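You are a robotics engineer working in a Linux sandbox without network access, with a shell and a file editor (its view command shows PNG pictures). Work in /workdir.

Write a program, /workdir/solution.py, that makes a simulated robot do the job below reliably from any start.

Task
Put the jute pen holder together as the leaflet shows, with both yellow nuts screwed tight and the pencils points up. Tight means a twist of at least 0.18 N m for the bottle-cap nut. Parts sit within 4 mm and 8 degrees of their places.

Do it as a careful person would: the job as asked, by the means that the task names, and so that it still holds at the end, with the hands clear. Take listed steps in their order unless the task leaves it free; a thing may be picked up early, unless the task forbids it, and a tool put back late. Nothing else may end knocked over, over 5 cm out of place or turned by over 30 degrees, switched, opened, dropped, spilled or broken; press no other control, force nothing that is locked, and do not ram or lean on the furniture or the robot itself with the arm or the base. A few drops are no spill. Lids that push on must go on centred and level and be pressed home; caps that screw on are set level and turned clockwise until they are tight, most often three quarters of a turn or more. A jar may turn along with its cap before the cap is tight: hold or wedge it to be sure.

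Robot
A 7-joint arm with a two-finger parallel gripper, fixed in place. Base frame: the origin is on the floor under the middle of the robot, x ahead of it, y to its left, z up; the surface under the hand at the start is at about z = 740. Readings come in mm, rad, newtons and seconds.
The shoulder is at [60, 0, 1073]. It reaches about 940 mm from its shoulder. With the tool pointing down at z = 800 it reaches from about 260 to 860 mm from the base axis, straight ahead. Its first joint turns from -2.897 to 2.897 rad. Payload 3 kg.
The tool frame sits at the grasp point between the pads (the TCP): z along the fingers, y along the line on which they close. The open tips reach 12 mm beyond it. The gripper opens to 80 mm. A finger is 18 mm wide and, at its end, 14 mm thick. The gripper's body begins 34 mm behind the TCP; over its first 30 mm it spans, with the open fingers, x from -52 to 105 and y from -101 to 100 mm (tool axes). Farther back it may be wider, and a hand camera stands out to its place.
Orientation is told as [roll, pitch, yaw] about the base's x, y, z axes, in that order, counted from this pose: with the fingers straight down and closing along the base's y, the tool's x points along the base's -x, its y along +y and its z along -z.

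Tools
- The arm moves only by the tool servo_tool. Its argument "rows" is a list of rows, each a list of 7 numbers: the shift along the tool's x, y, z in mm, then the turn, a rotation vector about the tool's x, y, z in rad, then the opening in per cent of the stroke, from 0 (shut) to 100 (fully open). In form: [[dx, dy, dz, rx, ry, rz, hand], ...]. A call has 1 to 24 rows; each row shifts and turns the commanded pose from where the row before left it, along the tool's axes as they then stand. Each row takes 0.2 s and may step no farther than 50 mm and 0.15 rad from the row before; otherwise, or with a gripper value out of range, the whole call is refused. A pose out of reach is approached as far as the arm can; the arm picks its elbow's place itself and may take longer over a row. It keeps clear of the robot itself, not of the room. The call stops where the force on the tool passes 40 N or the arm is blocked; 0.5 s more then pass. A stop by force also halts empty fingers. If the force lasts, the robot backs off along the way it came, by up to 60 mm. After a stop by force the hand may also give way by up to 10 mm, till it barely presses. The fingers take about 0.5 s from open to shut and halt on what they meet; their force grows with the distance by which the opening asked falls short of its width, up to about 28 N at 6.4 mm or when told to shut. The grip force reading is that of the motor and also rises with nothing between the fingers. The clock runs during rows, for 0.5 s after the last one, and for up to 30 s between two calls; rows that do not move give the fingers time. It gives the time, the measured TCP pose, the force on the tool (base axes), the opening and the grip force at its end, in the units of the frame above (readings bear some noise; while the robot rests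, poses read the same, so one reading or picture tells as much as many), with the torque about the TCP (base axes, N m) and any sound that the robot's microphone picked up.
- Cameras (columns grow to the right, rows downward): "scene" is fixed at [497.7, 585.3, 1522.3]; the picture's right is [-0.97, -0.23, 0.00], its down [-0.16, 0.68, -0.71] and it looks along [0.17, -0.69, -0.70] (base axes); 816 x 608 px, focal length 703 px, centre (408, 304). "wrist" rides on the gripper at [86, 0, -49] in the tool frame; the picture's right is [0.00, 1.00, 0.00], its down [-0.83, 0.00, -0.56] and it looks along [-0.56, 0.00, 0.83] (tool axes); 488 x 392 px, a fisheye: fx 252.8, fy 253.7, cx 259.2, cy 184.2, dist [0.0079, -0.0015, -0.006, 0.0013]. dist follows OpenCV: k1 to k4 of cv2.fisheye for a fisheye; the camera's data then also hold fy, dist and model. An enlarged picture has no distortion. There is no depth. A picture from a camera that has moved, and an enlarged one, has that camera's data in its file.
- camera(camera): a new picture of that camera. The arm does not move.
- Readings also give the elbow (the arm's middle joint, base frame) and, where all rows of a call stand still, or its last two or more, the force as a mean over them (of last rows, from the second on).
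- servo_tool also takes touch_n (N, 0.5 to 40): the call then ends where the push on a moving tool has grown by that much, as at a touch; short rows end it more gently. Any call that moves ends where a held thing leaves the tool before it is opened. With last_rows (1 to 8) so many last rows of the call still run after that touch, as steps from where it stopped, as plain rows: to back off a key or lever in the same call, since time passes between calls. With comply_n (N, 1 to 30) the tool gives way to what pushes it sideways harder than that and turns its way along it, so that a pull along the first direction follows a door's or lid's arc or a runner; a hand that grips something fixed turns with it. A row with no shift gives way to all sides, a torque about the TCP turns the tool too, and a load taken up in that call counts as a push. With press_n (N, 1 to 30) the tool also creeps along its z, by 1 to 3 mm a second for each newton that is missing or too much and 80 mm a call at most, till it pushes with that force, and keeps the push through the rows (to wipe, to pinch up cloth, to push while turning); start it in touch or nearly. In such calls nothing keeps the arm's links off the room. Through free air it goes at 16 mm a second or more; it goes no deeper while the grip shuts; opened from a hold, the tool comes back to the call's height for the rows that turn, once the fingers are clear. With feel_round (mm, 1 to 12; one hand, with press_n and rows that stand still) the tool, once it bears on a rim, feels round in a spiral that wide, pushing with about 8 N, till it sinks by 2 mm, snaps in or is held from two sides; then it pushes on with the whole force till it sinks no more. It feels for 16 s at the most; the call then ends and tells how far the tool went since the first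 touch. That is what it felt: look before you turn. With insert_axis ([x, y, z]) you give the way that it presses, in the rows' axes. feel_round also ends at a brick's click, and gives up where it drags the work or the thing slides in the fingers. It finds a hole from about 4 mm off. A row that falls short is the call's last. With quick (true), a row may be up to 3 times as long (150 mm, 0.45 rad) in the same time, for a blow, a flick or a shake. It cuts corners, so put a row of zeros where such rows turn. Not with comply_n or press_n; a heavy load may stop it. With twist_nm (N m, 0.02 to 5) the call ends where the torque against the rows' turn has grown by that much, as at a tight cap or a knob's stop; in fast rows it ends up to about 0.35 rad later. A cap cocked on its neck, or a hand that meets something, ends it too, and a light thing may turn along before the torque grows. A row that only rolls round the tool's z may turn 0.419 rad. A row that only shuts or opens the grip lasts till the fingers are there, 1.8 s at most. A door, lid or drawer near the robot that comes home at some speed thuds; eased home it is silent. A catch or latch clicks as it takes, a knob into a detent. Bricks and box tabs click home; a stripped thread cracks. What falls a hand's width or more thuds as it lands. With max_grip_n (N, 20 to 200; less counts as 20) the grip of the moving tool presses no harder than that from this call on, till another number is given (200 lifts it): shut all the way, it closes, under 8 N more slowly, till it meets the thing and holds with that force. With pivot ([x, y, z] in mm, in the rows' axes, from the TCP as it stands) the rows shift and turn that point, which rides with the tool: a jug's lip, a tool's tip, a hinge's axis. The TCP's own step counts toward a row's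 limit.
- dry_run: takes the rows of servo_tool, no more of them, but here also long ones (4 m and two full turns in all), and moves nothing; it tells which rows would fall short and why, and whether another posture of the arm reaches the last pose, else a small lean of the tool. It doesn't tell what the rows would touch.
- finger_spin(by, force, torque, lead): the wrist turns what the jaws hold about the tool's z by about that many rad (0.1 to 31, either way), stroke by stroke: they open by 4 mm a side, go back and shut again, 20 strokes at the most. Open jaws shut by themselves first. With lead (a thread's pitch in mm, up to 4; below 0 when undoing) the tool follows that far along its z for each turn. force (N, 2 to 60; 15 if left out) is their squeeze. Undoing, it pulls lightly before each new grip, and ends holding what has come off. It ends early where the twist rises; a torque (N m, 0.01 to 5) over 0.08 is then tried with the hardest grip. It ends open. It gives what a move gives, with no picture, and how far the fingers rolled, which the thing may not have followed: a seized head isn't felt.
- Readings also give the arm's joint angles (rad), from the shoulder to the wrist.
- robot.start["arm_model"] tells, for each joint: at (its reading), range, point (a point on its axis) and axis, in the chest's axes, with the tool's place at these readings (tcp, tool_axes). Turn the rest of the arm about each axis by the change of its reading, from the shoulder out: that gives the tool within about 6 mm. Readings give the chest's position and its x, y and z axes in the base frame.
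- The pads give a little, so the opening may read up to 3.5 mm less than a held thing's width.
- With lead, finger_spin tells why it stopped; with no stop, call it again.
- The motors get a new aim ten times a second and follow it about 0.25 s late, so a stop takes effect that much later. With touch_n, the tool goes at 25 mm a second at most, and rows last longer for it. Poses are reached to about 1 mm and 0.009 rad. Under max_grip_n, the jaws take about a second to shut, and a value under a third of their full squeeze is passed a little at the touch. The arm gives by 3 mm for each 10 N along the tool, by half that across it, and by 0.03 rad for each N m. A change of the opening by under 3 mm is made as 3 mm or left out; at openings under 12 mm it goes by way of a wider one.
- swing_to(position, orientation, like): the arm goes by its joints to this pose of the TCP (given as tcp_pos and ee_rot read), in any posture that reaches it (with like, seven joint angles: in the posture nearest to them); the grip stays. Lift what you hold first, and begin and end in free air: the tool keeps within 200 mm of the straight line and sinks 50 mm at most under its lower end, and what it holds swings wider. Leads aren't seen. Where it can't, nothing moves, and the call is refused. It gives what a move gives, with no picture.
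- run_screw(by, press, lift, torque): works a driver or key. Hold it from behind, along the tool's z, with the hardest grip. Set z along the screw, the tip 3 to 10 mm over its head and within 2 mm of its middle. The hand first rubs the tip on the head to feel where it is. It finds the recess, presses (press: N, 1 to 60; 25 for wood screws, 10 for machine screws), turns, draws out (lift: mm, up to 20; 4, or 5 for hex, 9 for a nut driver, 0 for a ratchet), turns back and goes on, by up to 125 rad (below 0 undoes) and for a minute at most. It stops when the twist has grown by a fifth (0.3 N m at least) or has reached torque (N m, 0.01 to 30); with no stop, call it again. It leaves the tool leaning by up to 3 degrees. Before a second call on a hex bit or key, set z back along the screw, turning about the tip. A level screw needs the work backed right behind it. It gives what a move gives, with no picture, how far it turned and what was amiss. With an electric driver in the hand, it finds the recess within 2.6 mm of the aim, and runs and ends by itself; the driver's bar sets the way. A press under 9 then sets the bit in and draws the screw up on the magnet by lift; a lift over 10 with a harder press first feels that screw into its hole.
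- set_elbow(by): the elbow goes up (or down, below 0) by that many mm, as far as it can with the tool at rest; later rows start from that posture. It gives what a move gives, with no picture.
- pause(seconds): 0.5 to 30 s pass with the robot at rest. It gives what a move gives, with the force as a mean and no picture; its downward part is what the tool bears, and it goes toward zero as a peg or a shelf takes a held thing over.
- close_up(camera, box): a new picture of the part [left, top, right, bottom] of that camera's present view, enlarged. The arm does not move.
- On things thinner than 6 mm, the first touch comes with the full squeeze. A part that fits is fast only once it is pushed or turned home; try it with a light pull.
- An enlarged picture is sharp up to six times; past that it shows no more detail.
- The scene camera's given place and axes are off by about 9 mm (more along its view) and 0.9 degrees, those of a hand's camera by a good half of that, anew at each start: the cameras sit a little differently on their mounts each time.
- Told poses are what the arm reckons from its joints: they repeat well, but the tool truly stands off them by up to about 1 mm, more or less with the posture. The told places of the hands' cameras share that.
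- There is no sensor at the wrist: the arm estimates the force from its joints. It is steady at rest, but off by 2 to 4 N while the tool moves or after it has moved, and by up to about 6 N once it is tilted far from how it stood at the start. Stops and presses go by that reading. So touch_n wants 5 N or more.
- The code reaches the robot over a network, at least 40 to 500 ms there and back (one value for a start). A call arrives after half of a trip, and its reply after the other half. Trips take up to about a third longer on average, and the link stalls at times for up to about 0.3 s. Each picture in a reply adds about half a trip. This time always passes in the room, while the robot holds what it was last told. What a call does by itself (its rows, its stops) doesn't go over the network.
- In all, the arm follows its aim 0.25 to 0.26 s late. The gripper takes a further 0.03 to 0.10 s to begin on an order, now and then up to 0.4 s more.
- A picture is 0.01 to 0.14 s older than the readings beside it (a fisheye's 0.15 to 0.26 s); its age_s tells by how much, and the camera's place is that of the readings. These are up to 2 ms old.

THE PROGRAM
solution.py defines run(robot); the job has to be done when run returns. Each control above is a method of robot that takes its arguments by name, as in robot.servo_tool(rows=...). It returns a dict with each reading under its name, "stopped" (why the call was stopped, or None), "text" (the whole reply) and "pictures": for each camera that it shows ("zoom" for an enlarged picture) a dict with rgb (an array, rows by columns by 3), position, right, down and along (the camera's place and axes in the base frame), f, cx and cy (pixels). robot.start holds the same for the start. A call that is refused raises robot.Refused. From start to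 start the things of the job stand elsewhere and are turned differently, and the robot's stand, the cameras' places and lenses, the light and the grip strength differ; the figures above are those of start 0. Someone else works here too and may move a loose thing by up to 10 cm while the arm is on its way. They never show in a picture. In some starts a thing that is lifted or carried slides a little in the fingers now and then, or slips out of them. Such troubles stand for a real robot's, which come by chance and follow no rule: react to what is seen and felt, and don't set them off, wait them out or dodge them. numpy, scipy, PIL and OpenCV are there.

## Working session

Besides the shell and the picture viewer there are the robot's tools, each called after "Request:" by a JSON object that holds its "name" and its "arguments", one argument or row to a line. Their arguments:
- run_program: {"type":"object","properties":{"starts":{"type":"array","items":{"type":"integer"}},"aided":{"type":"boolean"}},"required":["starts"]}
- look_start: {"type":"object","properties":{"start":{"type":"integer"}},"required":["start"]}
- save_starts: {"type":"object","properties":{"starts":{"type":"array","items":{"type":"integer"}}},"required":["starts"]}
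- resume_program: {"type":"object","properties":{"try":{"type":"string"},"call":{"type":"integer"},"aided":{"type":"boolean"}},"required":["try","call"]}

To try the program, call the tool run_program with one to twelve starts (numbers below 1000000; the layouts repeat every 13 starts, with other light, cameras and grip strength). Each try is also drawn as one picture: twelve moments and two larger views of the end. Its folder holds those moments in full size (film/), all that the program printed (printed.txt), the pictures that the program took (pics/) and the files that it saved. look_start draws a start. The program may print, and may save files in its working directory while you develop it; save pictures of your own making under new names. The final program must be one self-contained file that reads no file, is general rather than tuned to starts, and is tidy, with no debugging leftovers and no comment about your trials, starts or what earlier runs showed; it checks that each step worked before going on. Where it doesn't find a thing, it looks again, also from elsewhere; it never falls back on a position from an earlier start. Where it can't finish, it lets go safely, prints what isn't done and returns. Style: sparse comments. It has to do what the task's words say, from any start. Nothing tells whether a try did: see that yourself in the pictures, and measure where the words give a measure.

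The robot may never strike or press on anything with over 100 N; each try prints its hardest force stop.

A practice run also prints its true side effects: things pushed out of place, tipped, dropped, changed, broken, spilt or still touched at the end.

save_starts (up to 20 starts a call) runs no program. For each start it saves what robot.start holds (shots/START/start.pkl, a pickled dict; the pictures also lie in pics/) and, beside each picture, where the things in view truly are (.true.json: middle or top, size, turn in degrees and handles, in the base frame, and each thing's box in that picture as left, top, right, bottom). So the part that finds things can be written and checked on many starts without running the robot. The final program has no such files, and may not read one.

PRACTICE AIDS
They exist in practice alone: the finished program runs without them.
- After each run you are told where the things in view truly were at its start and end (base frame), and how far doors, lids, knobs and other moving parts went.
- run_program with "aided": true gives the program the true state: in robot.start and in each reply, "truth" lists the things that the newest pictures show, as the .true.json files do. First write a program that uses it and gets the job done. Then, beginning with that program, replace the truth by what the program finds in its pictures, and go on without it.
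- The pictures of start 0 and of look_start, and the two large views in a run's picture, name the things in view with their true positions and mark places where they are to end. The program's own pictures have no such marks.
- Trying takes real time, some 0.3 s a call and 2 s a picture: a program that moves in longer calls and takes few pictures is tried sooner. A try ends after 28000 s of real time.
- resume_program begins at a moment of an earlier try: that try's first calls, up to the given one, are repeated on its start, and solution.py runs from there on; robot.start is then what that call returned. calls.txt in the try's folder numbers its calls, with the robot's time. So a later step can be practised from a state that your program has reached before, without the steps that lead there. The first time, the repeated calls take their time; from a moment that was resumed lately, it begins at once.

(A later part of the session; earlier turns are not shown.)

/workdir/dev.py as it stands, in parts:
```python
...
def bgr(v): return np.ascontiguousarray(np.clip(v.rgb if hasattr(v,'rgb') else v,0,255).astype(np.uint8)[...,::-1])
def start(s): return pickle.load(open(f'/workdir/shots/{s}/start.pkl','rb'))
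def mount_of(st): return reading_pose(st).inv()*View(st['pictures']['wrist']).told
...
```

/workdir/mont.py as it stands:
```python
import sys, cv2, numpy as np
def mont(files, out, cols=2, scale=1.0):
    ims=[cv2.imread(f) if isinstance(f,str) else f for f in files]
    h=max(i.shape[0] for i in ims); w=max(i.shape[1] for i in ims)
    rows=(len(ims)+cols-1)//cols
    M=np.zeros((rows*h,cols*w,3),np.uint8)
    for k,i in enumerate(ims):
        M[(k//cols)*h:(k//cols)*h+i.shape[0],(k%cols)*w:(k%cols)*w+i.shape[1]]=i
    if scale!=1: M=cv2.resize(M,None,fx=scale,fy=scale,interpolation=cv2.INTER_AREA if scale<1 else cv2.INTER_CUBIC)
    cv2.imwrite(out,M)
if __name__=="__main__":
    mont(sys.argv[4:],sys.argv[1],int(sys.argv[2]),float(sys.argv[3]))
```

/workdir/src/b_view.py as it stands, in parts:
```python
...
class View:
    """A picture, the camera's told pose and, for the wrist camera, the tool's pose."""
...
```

View /workdir/start0/pics/000_scene.png

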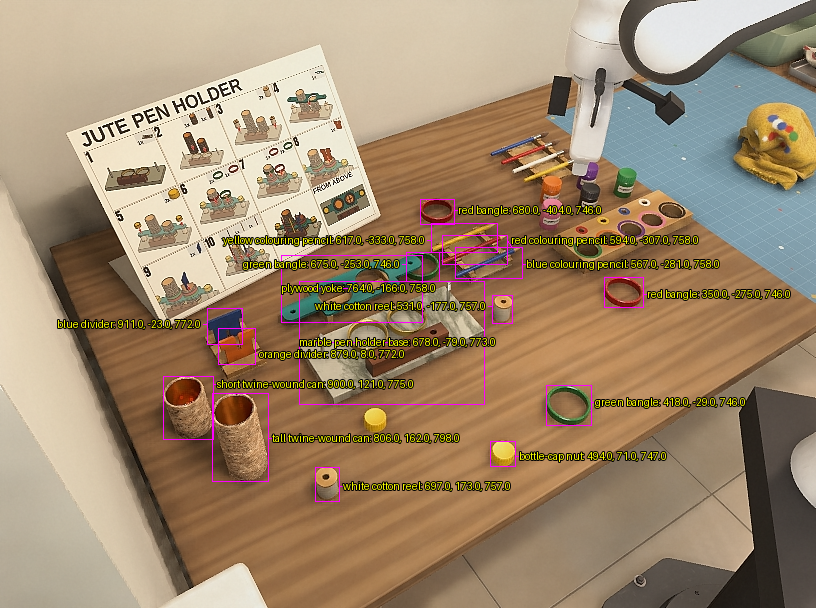

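Request:
{"name": "run_program", "arguments": {
  "starts": [19,20,21,22,23,24,25],
  "aided": true
}}

```text
start 19: the program ran to its end; ended at 56 s after 38 calls; force stops 0; side effects: none; picture: runs/008_start19/film.png
truly, at the start (base frame, mm): marble pen holder base middle [517.0, 451.0, 773.0], turned -83.0 degrees; tall twine-wound can middle [303.0, 542.0, 798.0], turned 152.0 degrees; short twine-wound can middle [318.0, 667.0, 775.0], turned -55.0 degrees; white cotton reel middle [548.0, 632.0, 757.0], turned -8.0 degrees; white cotton reel middle [515.0, 710.0, 757.0], turned -127.0 degrees; plywood yoke middle [637.0, 457.0, 758.0], turned -88.0 degrees; red bangle middle [295.0, 455.0, 746.0], turned -94.0 degrees; green bangle middle [318.0, 342.0, 746.0], turned 82.0 degrees; green bangle middle [491.0, 187.0, 746.0], turned 69.0 degrees; red bangle middle [830.0, 216.0, 746.0], turned -9.0 degrees; orange divider middle [591.0, 660.0, 772.0], turned -88.0 degrees; blue divider middle [635.0, 662.0, 772.0], turned -88.0 degrees; red colouring pencil middle [622.0, 237.0, 758.0], turned -178.0 degrees; yellow colouring pencil middle [656.0, 238.0, 758.0], turned 2.0 degrees; blue colouring pencil middle [584.0, 235.0, 758.0], turned 2.0 degrees; bottle-cap nut middle [383.0, 531.0, 747.0], turned 92.0 degrees
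truly, at the end (base frame, mm): marble pen holder base middle [517.0, 451.0, 773.0], turned -83.0 degrees; tall twine-wound can middle [303.0, 542.0, 798.0], turned 152.0 degrees; short twine-wound can middle [318.0, 667.0, 775.0], turned -55.0 degrees; white cotton reel middle [548.0, 632.0, 757.0], turned -8.0 degrees; white cotton reel middle [515.0, 710.0, 757.0], turned -127.0 degrees; plywood yoke middle [637.0, 457.0, 758.0], turned -88.0 degrees; red bangle middle [295.0, 455.0, 746.0], turned -94.0 degrees; green bangle middle [318.0, 342.0, 746.0], turned 82.0 degrees; green bangle middle [491.0, 187.0, 746.0], turned 69.0 degrees; red bangle middle [830.0, 216.0, 746.0], turned -9.0 degrees; orange divider middle [591.0, 660.0, 772.0], turned -88.0 degrees; blue divider middle [635.0, 662.0, 772.0], turned -88.0 degrees; red colouring pencil middle [622.0, 237.0, 758.0], turned -178.0 degrees; yellow colouring pencil middle [656.0, 238.0, 758.0], turned 2.0 degrees; blue colouring pencil middle [584.0, 235.0, 758.0], turned 2.0 degrees; bottle-cap nut middle [383.0, 531.0, 747.0], turned 92.0 degrees
[ 513.  245. 1045.] err [ 0.3 -0.3  0.6] [ 0.18  0.   -0.19 -0.    0.02 -0.   -0.02] None 2.9
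[ 555.  -14. 1045.] err [0.2 0.1 0.5] [ 0.41  0.01 -0.41 -0.    0.03  0.   -0.02] None 6.0
 swing True [-0.3  0.1 -0.1] [-0.01  0.    0.01  0.   -0.   -0.    0.  ] 8.8
[ 702.  239. 1045.] err [ 0.2 -0.2 -0. ] [-0.09  0.01  0.16 -0.01 -0.1   0.01  0.04] None 12.4
[ 497.  528. 1045.] err [ 0.9  0.7 -1. ] [-0.16  0.03  0.31 -0.02 -0.2   0.02  0.09] None 16.7
 swing True [-0.2 -0.3 -0. ] [-0.01  0.    0.03 -0.   -0.02  0.    0.01] 19.1
[ 345.  429. 1045.] err [-0.1  0.2  0.3] [-0.09 -0.    0.09  0.   -0.01 -0.    0.  ] None 22.8
[542. 476. 958.] err [ 0.1 -0.8 -0.4] [ 0.02 -0.   -0.03  0.    0.01 -0.   -0.01] None 25.8
[462. 397. 925.] err [-0.1  0.6  0.4] [ 0.02 -0.   -0.02 -0.    0.01  0.   -0.  ] None 30.3
[500. 459. 932.] err [ 0.2 -0.2  0. ] [ 0.17  0.01 -0.18 -0.01  0.1   0.01 -0.06] None 34.8
[525. 434. 932.] err [-0.3  0.4  0.2] [-0.17  0.01  0.19  0.   -0.1  -0.    0.06] None 42.3
[534. 459. 932.] err [ 0.4 -0.4 -0.2] [-0.37  0.04  0.42 -0.01 -0.26  0.02  0.16] None 47.3
 swing True [-0.3  0.4 -0.2] [-0.03  0.    0.04 -0.   -0.02  0.    0.01] 49.9

start 20: the program ran to its end; ended at 59 s after 36 calls; force stops 0; side effects: none; picture: runs/008_start20/film.png
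truly, at the start (base frame, mm): marble pen holder base middle [531.0, 382.0, 773.0], turned -106.0 degrees; tall twine-wound can middle [620.0, 639.0, 798.0], turned -77.0 degrees; short twine-wound can middle [499.0, 581.0, 775.0], turned -118.0 degrees; white cotton reel middle [349.0, 494.0, 757.0], turned 67.0 degrees; white cotton reel middle [706.0, 609.0, 757.0], turned -147.0 degrees; plywood yoke middle [682.0, 325.0, 758.0], turned -94.0 degrees; red bangle middle [673.0, 217.0, 746.0], turned -72.0 degrees; green bangle middle [731.0, 22.0, 746.0], turned -91.0 degrees; green bangle middle [314.0, 57.0, 746.0], turned 83.0 degrees; red bangle middle [488.0, 158.0, 746.0], turned 93.0 degrees; orange divider middle [659.0, 532.0, 772.0], turned -94.0 degrees; blue divider middle [703.0, 529.0, 772.0], turned -94.0 degrees; red colouring pencil middle [644.0, 108.0, 758.0], turned 176.0 degrees; yellow colouring pencil middle [678.0, 105.0, 758.0], turned -4.0 degrees; blue colouring pencil middle [606.0, 110.0, 758.0], turned -4.0 degrees; bottle-cap nut middle [377.0, 386.0, 747.0], turned 40.0 degrees
truly, at the end (base frame, mm): marble pen holder base middle [531.0, 382.0, 773.0], turned -106.0 degrees; tall twine-wound can middle [620.0, 639.0, 798.0], turned -77.0 degrees; short twine-wound can middle [499.0, 581.0, 775.0], turned -118.0 degrees; white cotton reel middle [349.0, 494.0, 757.0], turned 67.0 degrees; white cotton reel middle [706.0, 609.0, 757.0], turned -147.0 degrees; plywood yoke middle [682.0, 325.0, 758.0], turned -94.0 degrees; red bangle middle [673.0, 217.0, 746.0], turned -72.0 degrees; green bangle middle [731.0, 22.0, 746.0], turned -91.0 degrees; green bangle middle [314.0, 57.0, 746.0], turned 83.0 degrees; red bangle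 middle [488.0, 158.0, 746.0], turned 93.0 degrees; orange divider middle [659.0, 532.0, 772.0], turned -94.0 degrees; blue divider middle [703.0, 529.0, 772.0], turned -94.0 degrees; red colouring pencil middle [644.0, 108.0, 758.0], turned 176.0 degrees; yellow colouring pencil middle [678.0, 105.0, 758.0], turned -4.0 degrees; blue colouring pencil middle [606.0, 110.0, 758.0], turned -4.0 degrees; bottle-cap nut middle [377.0, 386.0, 747.0], turned 40.0 degrees
[ 551.  155. 1045.] err [-0.4 -0.3  0.1] [ 0.3   0.01 -0.32  0.    0.04 -0.   -0.03] None 3.3
 swing True [0.1 0.3 0. ] [ 0.01  0.   -0.01 -0.    0.   -0.   -0.  ] 6.2
[ 543. -106. 1045.] err [ 0.2 -0.2  0.5] [ 0.25  0.   -0.26  0.    0.02 -0.   -0.02] None 10.2
[ 735.  114. 1045.] err [ 0.1 -0.2 -0.6] [ 0.03  0.01 -0.06 -0.01  0.04  0.01 -0.02] None 14.2
[ 588.  436. 1045.] err [-0.2 -0.2 -0.8] [-0.06 -0.01  0.11  0.02 -0.07 -0.01  0.03] None 18.1
[ 420.  368. 1045.] err [0.2 0.4 0.6] [-0.17  0.    0.17 -0.   -0.02 -0.    0.02] None 21.9
[559. 405. 958.] err [-0.6  0.7 -0.8] [-0.06  0.    0.08  0.   -0.04 -0.    0.02] None 24.8
[472. 334. 925.] err [0.6 0.2 0.4] [-0.1  -0.    0.09 -0.   -0.03  0.01  0.02] None 29.8
[515. 392. 932.] err [-0.5 -0.8 -0. ] [ 0.04 -0.   -0.04  0.01  0.01 -0.01 -0.01] None 34.7
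[537. 364. 932.] err [ 0.3  0.9 -0. ] [-0.28  0.02  0.3  -0.01 -0.14  0.02  0.09] None 42.7
[549. 388. 932.] err [ 0.1 -0.8  0.3] [-0.47  0.05  0.51  0.   -0.27  0.01  0.17] None 48.3
 swing True [ 0.1 -0.4 -0. ] [-0.04  0.    0.04 -0.01 -0.02  0.01  0.01] 51.4

start 21: the program ran to its end; ended at 57 s after 34 calls; force stops 0; side effects: none; picture: runs/008_start21/film.png
truly, at the start (base frame, mm): marble pen holder base middle [591.0, 185.0, 773.0], turned -88.0 degrees; tall twine-wound can middle [344.0, 453.0, 798.0], turned -23.0 degrees; short twine-wound can middle [596.0, 483.0, 775.0], turned -33.0 degrees; white cotton reel middle [702.0, 475.0, 757.0], turned -173.0 degrees; white cotton reel middle [415.0, 22.0, 757.0], turned -138.0 degrees; plywood yoke middle [708.0, 182.0, 758.0], turned -83.0 degrees; red bangle middle [527.0, -107.0, 746.0], turned -113.0 degrees; green bangle middle [513.0, -234.0, 746.0], turned -117.0 degrees; green bangle middle [419.0, 93.0, 746.0], turned -73.0 degrees; red bangle middle [624.0, -115.0, 746.0], turned 89.0 degrees; orange divider middle [647.0, 381.0, 772.0], turned -83.0 degrees; blue divider middle [690.0, 387.0, 772.0], turned -83.0 degrees; red colouring pencil middle [711.0, -38.0, 758.0], turned -173.0 degrees; yellow colouring pencil middle [745.0, -34.0, 758.0], turned 7.0 degrees; blue colouring pencil middle [673.0, -43.0, 758.0], turned 7.0 degrees; bottle-cap nut middle [404.0, 349.0, 747.0], turned -31.0 degrees
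truly, at the end (base frame, mm): marble pen holder base middle [591.0, 185.0, 773.0], turned -88.0 degrees; tall twine-wound can middle [344.0, 453.0, 798.0], turned -23.0 degrees; short twine-wound can middle [596.0, 483.0, 775.0], turned -33.0 degrees; white cotton reel middle [702.0, 475.0, 757.0], turned -173.0 degrees; white cotton reel middle [415.0, 22.0, 757.0], turned -138.0 degrees; plywood yoke middle [708.0, 182.0, 758.0], turned -83.0 degrees; red bangle middle [527.0, -107.0, 746.0], turned -113.0 degrees; green bangle middle [513.0, -234.0, 746.0], turned -117.0 degrees; green bangle middle [419.0, 93.0, 746.0], turned -73.0 degrees; red bangle middle [624.0, -115.0, 746.0], turned 89.0 degrees; orange divider middle [647.0, 381.0, 772.0], turned -83.0 degrees; blue divider middle [690.0, 387.0, 772.0], turned -83.0 degrees; red colouring pencil middle [711.0, -38.0, 758.0], turned -173.0 degrees; yellow colouring pencil middle [745.0, -34.0, 758.0], turned 7.0 degrees; blue colouring pencil middle [673.0, -43.0, 758.0], turned 7.0 degrees; bottle-cap nut middle [404.0, 349.0, 747.0], turned -31.0 degrees
[ 573.   51. 1044.] err [-0.4 -0.  -0. ] [-0.04 -0.    0.04 -0.   -0.01  0.    0.01] None 2.3
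[ 512. -204. 1044.] err [-0.3 -0.2 -0.4] [ 0.21  0.   -0.22  0.    0.02 -0.   -0.02] None 6.3
[ 745.  -27. 1044.] err [ 0.3  0.5 -1.9] [ 0.02  0.01 -0.04 -0.01  0.02  0.01 -0.01] None 10.3
[ 667.  319. 1044.] err [-1.1 -0.4  0.2] [-0.07  0.    0.13  0.   -0.08  0.    0.03] None 14.4
[ 489.  286. 1044.] err [ 0.2 -0.5 -0.7] [-0.18  0.    0.19 -0.   -0.03  0.    0.02] None 18.4
[625. 197. 958.] err [ 0.7  0.5 -0.7] [-0.05  0.    0.06 -0.   -0.03  0.    0.01] None 21.4
[519. 160. 925.] err [0.1 0.9 0.3] [-0.07  0.    0.08 -0.    0.01 -0.   -0.  ] None 26.4
[579. 200. 932.] err [-0.5  0.3 -0.2] [-0.01  0.    0.01 -0.01 -0.01  0.01  0.01] None 31.4
[591. 166. 932.] err [ 0.2 -0.6 -0.1] [-0.24  0.01  0.24  0.   -0.08 -0.01  0.05] None 39.9
[610. 185. 932.] err [-0.   0.3 -0.3] [-0.43  0.03  0.44 -0.01 -0.18  0.02  0.12] None 45.5
 swing True [ 0.3 -0.1  0. ] [ 0.01  0.   -0.01 -0.01  0.01  0.01 -0.01] 48.5

start 22: the program ran to its end; ended at 41 s after 34 calls; force stops 0; side effects: none; picture: runs/008_start22/film.png
truly, at the start (base frame, mm): marble pen holder base middle [589.0, 275.0, 773.0], turned -83.0 degrees; tall twine-wound can middle [663.0, 498.0, 798.0], turned -116.0 degrees; short twine-wound can middle [444.0, 515.0, 775.0], turned -165.0 degrees; white cotton reel middle [590.0, 526.0, 757.0], turned -92.0 degrees; white cotton reel middle [827.0, 419.0, 757.0], turned 110.0 degrees; plywood yoke middle [772.0, 256.0, 758.0], turned -94.0 degrees; red bangle middle [422.0, 341.0, 746.0], turned -152.0 degrees; green bangle middle [404.0, 53.0, 746.0], turned -60.0 degrees; green bangle middle [617.0, 80.0, 746.0], turned 131.0 degrees; red bangle middle [493.0, -85.0, 746.0], turned -1.0 degrees; orange divider middle [749.0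, 463.0, 772.0], turned -94.0 degrees; blue divider middle [793.0, 460.0, 772.0], turned -94.0 degrees; red colouring pencil middle [732.0, 39.0, 758.0], turned 176.0 degrees; yellow colouring pencil middle [766.0, 36.0, 758.0], turned -4.0 degrees; blue colouring pencil middle [695.0, 41.0, 758.0], turned -4.0 degrees; bottle-cap nut middle [482.0, 60.0, 747.0], turned -14.0 degrees
truly, at the end (base frame, mm): marble pen holder base middle [589.0, 275.0, 773.0], turned -83.0 degrees; tall twine-wound can middle [663.0, 498.0, 798.0], turned -116.0 degrees; short twine-wound can middle [444.0, 515.0, 775.0], turned -165.0 degrees; white cotton reel middle [590.0, 526.0, 757.0], turned -92.0 degrees; white cotton reel middle [827.0, 419.0, 757.0], turned 110.0 degrees; plywood yoke middle [772.0, 256.0, 758.0], turned -94.0 degrees; red bangle middle [422.0, 341.0, 746.0], turned -152.0 degrees; green bangle middle [404.0, 53.0, 746.0], turned -60.0 degrees; green bangle middle [617.0, 80.0, 746.0], turned 131.0 degrees; red bangle middle [493.0, -85.0, 746.0], turned -1.0 degrees; orange divider middle [749.0, 463.0, 772.0], turned -94.0 degrees; blue divider middle [793.0, 460.0, 772.0], turned -94.0 degrees; red colouring pencil middle [732.0, 39.0, 758.0], turned 176.0 degrees; yellow colouring pencil middle [766.0, 36.0, 758.0], turned -4.0 degrees; blue colouring pencil middle [695.0, 41.0, 758.0], turned -4.0 degrees; bottle-cap nut middle [482.0, 60.0, 747.0], turned -14.0 degrees
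[ 567.   88. 1044.] err [-0.5  0.6  0.1] [-0.07 -0.    0.07  0.   -0.01 -0.    0.01] None 2.6
[ 525. -171. 1044.] err [ 1.7 -0.6 -0.5] [ 0.18  0.01 -0.19 -0.01  0.01  0.01 -0.01] None 5.7
[ 745.   21. 1044.] err [-0.1  0.   0.5] [ 0.   -0.01 -0.01  0.01  0.01 -0.01  0.  ] None 8.9
[ 642.  361. 1044.] err [-0.7  0.   1.6] [-0.08  0.    0.15  0.   -0.09  0.    0.04] None 12.0
[ 467.  315. 1044.] err [-0.   0.1 -0.6] [-0.21  0.01  0.22 -0.   -0.03  0.    0.03] None 15.2
[620. 291. 958.] err [ 0.3  0.7 -0.3] [-0.1   0.    0.13  0.   -0.06 -0.    0.03] None 17.1
[521. 240. 924.] err [0.3 0.1 0.5] [-0.14  0.    0.14 -0.   -0.05  0.    0.05] None 20.6
[575. 288. 931.] err [-0.3  0.5  0.1] [-0.01  0.    0.02 -0.   -0.01  0.   -0.  ] None 24.1
[591. 256. 931.] err [-0.  -0.5  0.1] [-0.31  0.02  0.32 -0.   -0.14  0.01  0.1 ] None 30.6
 swing True [-0.3  0.2  0.1] [-0.01  0.    0.01 -0.   -0.01  0.    0.01] 32.6
[608. 277. 931.] err [ 0.5  0.6 -0.1] [-0.25  0.01  0.26 -0.   -0.13  0.01  0.08] None 36.9

start 23: the program ran to its end; ended at 61 s after 36 calls; force stops 0; side effects: none; picture: runs/008_start23/film.png
truly, at the start (base frame, mm): marble pen holder base middle [713.0, 172.0, 773.0], turned -94.0 degrees; tall twine-wound can middle [779.0, 463.0, 798.0], turned -134.0 degrees; short twine-wound can middle [672.0, 370.0, 775.0], turned -139.0 degrees; white cotton reel middle [712.0, 465.0, 757.0], turned 104.0 degrees; white cotton reel middle [490.0, 102.0, 757.0], turned 65.0 degrees; plywood yoke middle [843.0, 174.0, 758.0], turned -90.0 degrees; red bangle middle [531.0, 211.0, 746.0], turned 150.0 degrees; green bangle middle [643.0, -58.0, 746.0], turned 71.0 degrees; green bangle middle [579.0, 96.0, 746.0], turned -2.0 degrees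; red bangle middle [500.0, -89.0, 746.0], turned 122.0 degrees; orange divider middle [805.0, 379.0, 772.0], turned -90.0 degrees; blue divider middle [849.0, 379.0, 772.0], turned -90.0 degrees; red colouring pencil middle [820.0, -46.0, 758.0], turned -180.0 degrees; yellow colouring pencil middle [854.0, -45.0, 758.0], turned 0.0 degrees; blue colouring pencil middle [782.0, -46.0, 758.0], turned 0.0 degrees; bottle-cap nut middle [522.0, 457.0, 747.0], turned -154.0 degrees
truly, at the end (base frame, mm): marble pen holder base middle [713.0, 172.0, 773.0], turned -94.0 degrees; tall twine-wound can middle [779.0, 463.0, 798.0], turned -134.0 degrees; short twine-wound can middle [672.0, 370.0, 775.0], turned -139.0 degrees; white cotton reel middle [712.0, 465.0, 757.0], turned 104.0 degrees; white cotton reel middle [490.0, 102.0, 757.0], turned 65.0 degrees; plywood yoke middle [843.0, 174.0, 758.0], turned -90.0 degrees; red bangle middle [531.0, 211.0, 746.0], turned 150.0 degrees; green bangle middle [643.0, -58.0, 746.0], turned 71.0 degrees; green bangle middle [579.0, 96.0, 746.0], turned -2.0 degrees; red bangle middle [500.0, -89.0, 746.0], turned 122.0 degrees; orange divider middle [805.0, 379.0, 772.0], turned -90.0 degrees; blue divider middle [849.0, 379.0, 772.0], turned -90.0 degrees; red colouring pencil middle [820.0, -46.0, 758.0], turned -180.0 degrees; yellow colouring pencil middle [854.0, -45.0, 758.0], turned 0.0 degrees; blue colouring pencil middle [782.0, -46.0, 758.0], turned 0.0 degrees; bottle-cap nut middle [522.0, 457.0, 747.0], turned -154.0 degrees
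[ 574.   23. 1044.] err [ 0.3 -0.2 -0.2] [ 0.36  0.01 -0.37 -0.    0.05  0.   -0.04] None 4.7
 swing True [ 0.3  0.  -0.4] [ 0.02  0.   -0.02 -0.    0.    0.   -0.  ] 7.6
[ 499. -228. 1044.] err [-0.1 -0.6  0.8] [ 0.27  0.01 -0.28 -0.01  0.02  0.01 -0.02] None 11.5
[ 742.  -65. 1044.] err [0.4 0.1 0.8] [ 0.04 -0.01 -0.08  0.02  0.05 -0.01 -0.02] None 15.4
[ 683.  284. 1044.] err [-0.4  0.3  0.2] [-0.04  0.01  0.08 -0.02 -0.05  0.01  0.03] None 19.3
[ 503.  261. 1044.] err [-0.2 -0.8 -0.3] [-0.14  0.    0.14 -0.   -0.02  0.    0.01] None 23.2
[747. 181. 958.] err [-0.1  0.4  0.2] [-0.01 -0.01  0.02  0.01 -0.01 -0.01  0.  ] None 27.1
[638. 152. 924.] err [0.9 0.1 0.4] [-0.03  0.    0.02 -0.   -0.02  0.    0.02] None 32.1
[702. 188. 931.] err [-0.2  0.2  0.2] [ 0.15  0.   -0.17  0.    0.1  -0.   -0.06] None 37.0
[711. 152. 931.] err [ 0.3 -0.6 -0.2] [-0.2   0.01  0.23 -0.01 -0.15  0.01  0.09] None 45.1
[733. 170. 931.] err [ 0.1 -0.   0.2] [-0.4   0.06  0.49 -0.01 -0.35  0.04  0.19] None 50.5
 swing True [-0.3  0.4  0.2] [-0.01 -0.    0.02  0.   -0.01  0.    0.01] 53.4

start 24: the program ran to its end; ended at 49 s after 34 calls; force stops 0; side effects: none; picture: runs/008_start24/film.png
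truly, at the start (base frame, mm): marble pen holder base middle [566.0, 252.0, 773.0], turned -97.0 degrees; tall twine-wound can middle [400.0, 438.0, 798.0], turned -172.0 degrees; short twine-wound can middle [432.0, 538.0, 775.0], turned 77.0 degrees; white cotton reel middle [580.0, 511.0, 757.0], turned -33.0 degrees; white cotton reel middle [484.0, 396.0, 757.0], turned 178.0 degrees; plywood yoke middle [680.0, 243.0, 758.0], turned -95.0 degrees; red bangle middle [348.0, 220.0, 746.0], turned 129.0 degrees; green bangle middle [375.0, 71.0, 746.0], turned 172.0 degrees; green bangle middle [769.0, 17.0, 746.0], turned -63.0 degrees; red bangle middle [483.0, 56.0, 746.0], turned 164.0 degrees; orange divider middle [661.0, 451.0, 772.0], turned -95.0 degrees; blue divider middle [705.0, 447.0, 772.0], turned -95.0 degrees; red colouring pencil middle [637.0, 27.0, 758.0], turned 175.0 degrees; yellow colouring pencil middle [671.0, 24.0, 758.0], turned -5.0 degrees; blue colouring pencil middle [600.0, 30.0, 758.0], turned -5.0 degrees; bottle-cap nut middle [565.0, 426.0, 747.0], turned -174.0 degrees
truly, at the end (base frame, mm): marble pen holder base middle [566.0, 252.0, 773.0], turned -97.0 degrees; tall twine-wound can middle [400.0, 438.0, 798.0], turned -172.0 degrees; short twine-wound can middle [432.0, 538.0, 775.0], turned 77.0 degrees; white cotton reel middle [580.0, 511.0, 757.0], turned -33.0 degrees; white cotton reel middle [484.0, 396.0, 757.0], turned 178.0 degrees; plywood yoke middle [680.0, 243.0, 758.0], turned -95.0 degrees; red bangle middle [348.0, 220.0, 746.0], turned 129.0 degrees; green bangle middle [375.0, 71.0, 746.0], turned 172.0 degrees; green bangle middle [769.0, 17.0, 746.0], turned -63.0 degrees; red bangle middle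 [483.0, 56.0, 746.0], turned 164.0 degrees; orange divider middle [661.0, 451.0, 772.0], turned -95.0 degrees; blue divider middle [705.0, 447.0, 772.0], turned -95.0 degrees; red colouring pencil middle [637.0, 27.0, 758.0], turned 175.0 degrees; yellow colouring pencil middle [671.0, 24.0, 758.0], turned -5.0 degrees; blue colouring pencil middle [600.0, 30.0, 758.0], turned -5.0 degrees; bottle-cap nut middle [565.0, 426.0, 747.0], turned -174.0 degrees
[ 565.  102. 1045.] err [-0.6  0.1 -0.3] [ 0.01 -0.   -0.01  0.    0.   -0.01 -0.  ] None 2.7
[ 529. -158. 1045.] err [-0.6  0.4  1. ] [ 0.26 -0.   -0.26  0.    0.02  0.   -0.01] None 6.2
[ 744.   41. 1045.] err [ 1.1 -0.9 -0.8] [ 0.04  0.01 -0.07 -0.02  0.04  0.01 -0.01] None 9.9
[ 632.  377. 1045.] err [-0.2 -0.3  1.2] [-0.05  0.    0.1  -0.   -0.06  0.    0.03] None 13.5
[ 458.  327. 1045.] err [-0.1 -0.4  0.1] [-0.15 -0.    0.16  0.   -0.02 -0.01  0.02] None 17.0
[598. 268. 958.] err [-0.2  0.8 -1. ] [-0.01  0.    0.01 -0.   -0.    0.    0.  ] None 19.4
[497. 218. 925.] err [-0.8 -0.4 -0.2] [-0.02 -0.    0.02  0.    0.02 -0.   -0.02] None 23.7
[552. 265. 932.] err [ 0.2  0.3 -0.2] [ 0.04  0.   -0.04 -0.01  0.01  0.   -0.  ] None 28.1
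[568. 233. 932.] err [ 0.6 -0.   0.8] [-0.21  0.    0.21  0.   -0.06 -0.    0.04] None 35.5
[585. 254. 932.] err [-0.3  0.2 -0.1] [-0.4   0.02  0.41 -0.   -0.17  0.01  0.12] None 40.5
 swing True [ 0.   0.3 -0.2] [-0.01  0.    0.01 -0.   -0.    0.    0.01] 43.0

start 25: the program ran to its end; ended at 48 s after 36 calls; force stops 0; side effects: none; picture: runs/008_start25/film.png
truly, at the start (base frame, mm): marble pen holder base middle [534.0, 326.0, 773.0], turned -84.0 degrees; tall twine-wound can middle [434.0, 558.0, 798.0], turned -88.0 degrees; short twine-wound can middle [532.0, 551.0, 775.0], turned -34.0 degrees; white cotton reel middle [301.0, 450.0, 757.0], turned -87.0 degrees; white cotton reel middle [316.0, 539.0, 757.0], turned 3.0 degrees; plywood yoke middle [678.0, 336.0, 758.0], turned -87.0 degrees; red bangle middle [464.0, 84.0, 746.0], turned -85.0 degrees; green bangle middle [360.0, 182.0, 746.0], turned 138.0 degrees; green bangle middle [323.0, 71.0, 746.0], turned 148.0 degrees; red bangle middle [554.0, 128.0, 746.0], turned -120.0 degrees; orange divider middle [629.0, 539.0, 772.0], turned -87.0 degrees; blue divider middle [673.0, 541.0, 772.0], turned -87.0 degrees; red colouring pencil middle [667.0, 116.0, 758.0], turned -177.0 degrees; yellow colouring pencil middle [701.0, 118.0, 758.0], turned 3.0 degrees; blue colouring pencil middle [629.0, 114.0, 758.0], turned 3.0 degrees; bottle-cap nut middle [665.0, 643.0, 747.0], turned -3.0 degrees
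truly, at the end (base frame, mm): marble pen holder base middle [534.0, 326.0, 773.0], turned -84.0 degrees; tall twine-wound can middle [434.0, 558.0, 798.0], turned -88.0 degrees; short twine-wound can middle [532.0, 551.0, 775.0], turned -34.0 degrees; white cotton reel middle [301.0, 450.0, 757.0], turned -87.0 degrees; white cotton reel middle [316.0, 539.0, 757.0], turned 3.0 degrees; plywood yoke middle [678.0, 336.0, 758.0], turned -87.0 degrees; red bangle middle [464.0, 84.0, 746.0], turned -85.0 degrees; green bangle middle [360.0, 182.0, 746.0], turned 138.0 degrees; green bangle middle [323.0, 71.0, 746.0], turned 148.0 degrees; red bangle middle [554.0, 128.0, 746.0], turned -120.0 degrees; orange divider middle [629.0, 539.0, 772.0], turned -87.0 degrees; blue divider middle [673.0, 541.0, 772.0], turned -87.0 degrees; red colouring pencil middle [667.0, 116.0, 758.0], turned -177.0 degrees; yellow colouring pencil middle [701.0, 118.0, 758.0], turned 3.0 degrees; blue colouring pencil middle [629.0, 114.0, 758.0], turned 3.0 degrees; bottle-cap nut middle [665.0, 643.0, 747.0], turned -3.0 degrees
[ 548.  164. 1044.] err [ 0.  -0.3  0. ] [ 0.1   0.   -0.11  0.    0.01 -0.   -0.01] None 2.6
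[ 545.  -98. 1044.] err [-0.6 -0.1 -0.1] [ 0.34  0.01 -0.34 -0.    0.02  0.   -0.02] None 5.3
 swing True [ 0.1 -0.1  0. ] [ 0.17  0.   -0.18 -0.    0.01  0.   -0.01] 7.8
[ 733.  125. 1044.] err [ 0.7 -0.2  1.4] [-0. -0.  0. -0. -0. -0.  0.] None 11.2
[ 581.  445. 1044.] err [-1.  -0.1 -0.9] [-0.09 -0.01  0.17  0.03 -0.11 -0.01  0.05] None 14.8
[ 414.  374. 1044.] err [ 0.1 -0.6 -0.1] [-0.23  0.01  0.24 -0.   -0.03  0.    0.02] None 18.1
[563. 346. 958.] err [0.3 1.  0.9] [-0.11  0.    0.13 -0.   -0.06  0.    0.04] None 20.4
[471. 283. 925.] err [-0.2 -0.  -0.6] [-0.16  0.    0.16 -0.   -0.   -0.   -0.  ] None 24.5
[518. 337. 931.] err [0.2 0.4 0.2] [-0.06  0.    0.06 -0.   -0.02 -0.    0.01] None 28.7
[539. 308. 931.] err [ 0.6 -0.4  0.4] [-0.32  0.01  0.33 -0.   -0.13  0.    0.09] None 35.8
 swing True [-0.2  0.2  0. ] [-0.04  0.    0.04 -0.   -0.01  0.    0.01] 38.1
[552. 331. 931.] err [ 0.5 -0.6 -0.4] [-0.25  0.01  0.26 -0.   -0.11  0.01  0.07] None 42.9
```

```bash
cd /workdir && ls runs/002_start0/pics runs/003_start0/pics runs/004_start0/pics | head -100; cat exp0.py
```

```text
runs/002_start0/pics:
000_scene.json
000_scene.png
000_wrist.json
000_wrist.png
001_zoom.json
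001_zoom.png
002_zoom.json
002_zoom.png
003_zoom.json
003_zoom.png
004_zoom.json
004_zoom.png
005_zoom.json
005_zoom.png
006_zoom.json
006_zoom.png
007_zoom.json
007_zoom.png
008_zoom.json
008_zoom.png
009_zoom.json
009_zoom.png
011_zoom.json
011_zoom.png
012_zoom.json
012_zoom.png
013_zoom.json
013_zoom.png
014_zoom.json
014_zoom.png
015_zoom.json
015_zoom.png
016_zoom.json
016_zoom.png
017_zoom.json
017_zoom.png
018_zoom.json
018_zoom.png
020_zoom.json
020_zoom.png
021_zoom.json
021_zoom.png

runs/003_start0/pics:
000_scene.json
000_scene.png
000_wrist.json
000_wrist.png
005_scene.json
005_scene.png
006_wrist.json
006_wrist.png
007_zoom.json
007_zoom.png
009_wrist.json
009_wrist.png
010_zoom.json
010_zoom.png
011_zoom.json
011_zoom.png
013_zoom.json
013_zoom.png
015_zoom.json
015_zoom.png
017_zoom.json
017_zoom.png

runs/004_start0/pics:
000_scene.json
000_scene.png
000_wrist.json
000_wrist.png
003_zoom.json
003_zoom.png
007_zoom.json
007_zoom.png
011_zoom.json
011_zoom.png
015_zoom.json
015_zoom.png
import numpy as np, time, pickle
from scipy.spatial.transform import Rotation as Rot
R0=np.diag([-1.,1,-1])
def pose(r): return np.array(r['tcp_pos'],float), Rot.from_euler('xyz',r['ee_rot']).as_matrix()@R0
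def ori(yaw,tilt=0): return Rot.from_euler('z',yaw,degrees=True).as_matrix()@Rot.from_euler('y',-tilt,degrees=True).as_matrix()@R0
class X:
    def __init__(s,robot): s.robot=robot; s.r=robot.start; s.log=[]; s.hand=100
    def call(s,name,tag='',**k):
        r=getattr(s.robot,name)(**k)
        if 'tcp_pos' in r:
            s.r=r; print(tag,name,r['clock'],r['tcp_pos'],r['ee_rot'],'F',r['force'],'T',r['torque'],r['grip_width'],r['stopped'])
        s.log.append((tag,name,k,dict(r),dict(s.r)))
        return r
    def go(s,p,R,hand=None,**k):
        if hand is not None: s.hand=hand
        p0,Ra=pose(s.r); p=np.array(p,float)
        rv=Rot.from_matrix(Ra.T@R).as_rotvec()
        n=int(max(np.ceil(np.linalg.norm(p-p0)/40),np.ceil(np.linalg.norm(rv)/0.14),1))
        rows=[];Rc=Ra
        for i in range(n):
            rows.append([*(Rc.T@(p-p0)/n),*(rv/n),s.hand]); Rc=Rc@Rot.from_rotvec(rv/n).as_matrix()
        rows=[[float(x) for x in r] for r in rows]
        for i in range(0,len(rows),24): r=s.call('servo_tool',tag='go%s'%np.round(p),rows=rows[i:i+24],**k)
        return r
    def row(s,*v,n=1,**k):
        v=list(v)+[0]*(6-len(v)); return s.call('servo_tool',tag=str(v),rows=[v+[s.hand]]*n,**k)
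    def save(s): pickle.dump(s.log,open('log.pkl','wb'))
```

```bash
cd /workdir && python3 mont.py v/a.png 3 1.0 runs/003_start0/pics/0{07,10,11,13,15,17}_zoom.png && cat > survey_load.py <<'EOF'
exec(open('/workdir/dev.py').read())
def load_log(s):
    f=glob.glob(f'/workdir/runs/00[78]_start{s}/log.pkl')[0]
    st=start(s); m=mount_of(st); out=[]
    for tag,rgb,p,R,ff,c,dist,rd in pickle.load(open(f,'rb')):
        pic=dict(rgb=rgb,position=p,right=R[:,0],down=R[:,1],along=R[:,2],f=ff[0],fy=ff[1],cx=c[0],cy=c[1],dist=dist,model='fisheye' if dist is not None else None)
        v=View(pic,m,rd['grip_width']); v.tag=tag; v.reading=rd; out.append(v)
    return st,out
def truth(s):
    T={}
    for k in (s%13,s%13+13,s%13+26):
        for c in ('scene','wrist'):
            f=f'/workdir/shots/{k}/pics/000_{c}.true.json'
            try:
                for t in json.load(open(f))['things']: T[(t['name'],tuple(t['centre']))]=t
            except FileNotFoundError: pass
    return list(T.values())
EOF
python3 - <<'EOF'
exec(open('/workdir/survey_load.py').read())
ims=[]
for s in (13,17,20,23):
    st,L=load_log(s)
    ims+=[bgr(v) for v in L if v.tag=='wide'][:4]
mont(ims,'v/b.png',4,1.0)
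EOF
```

```text
(no output)
```

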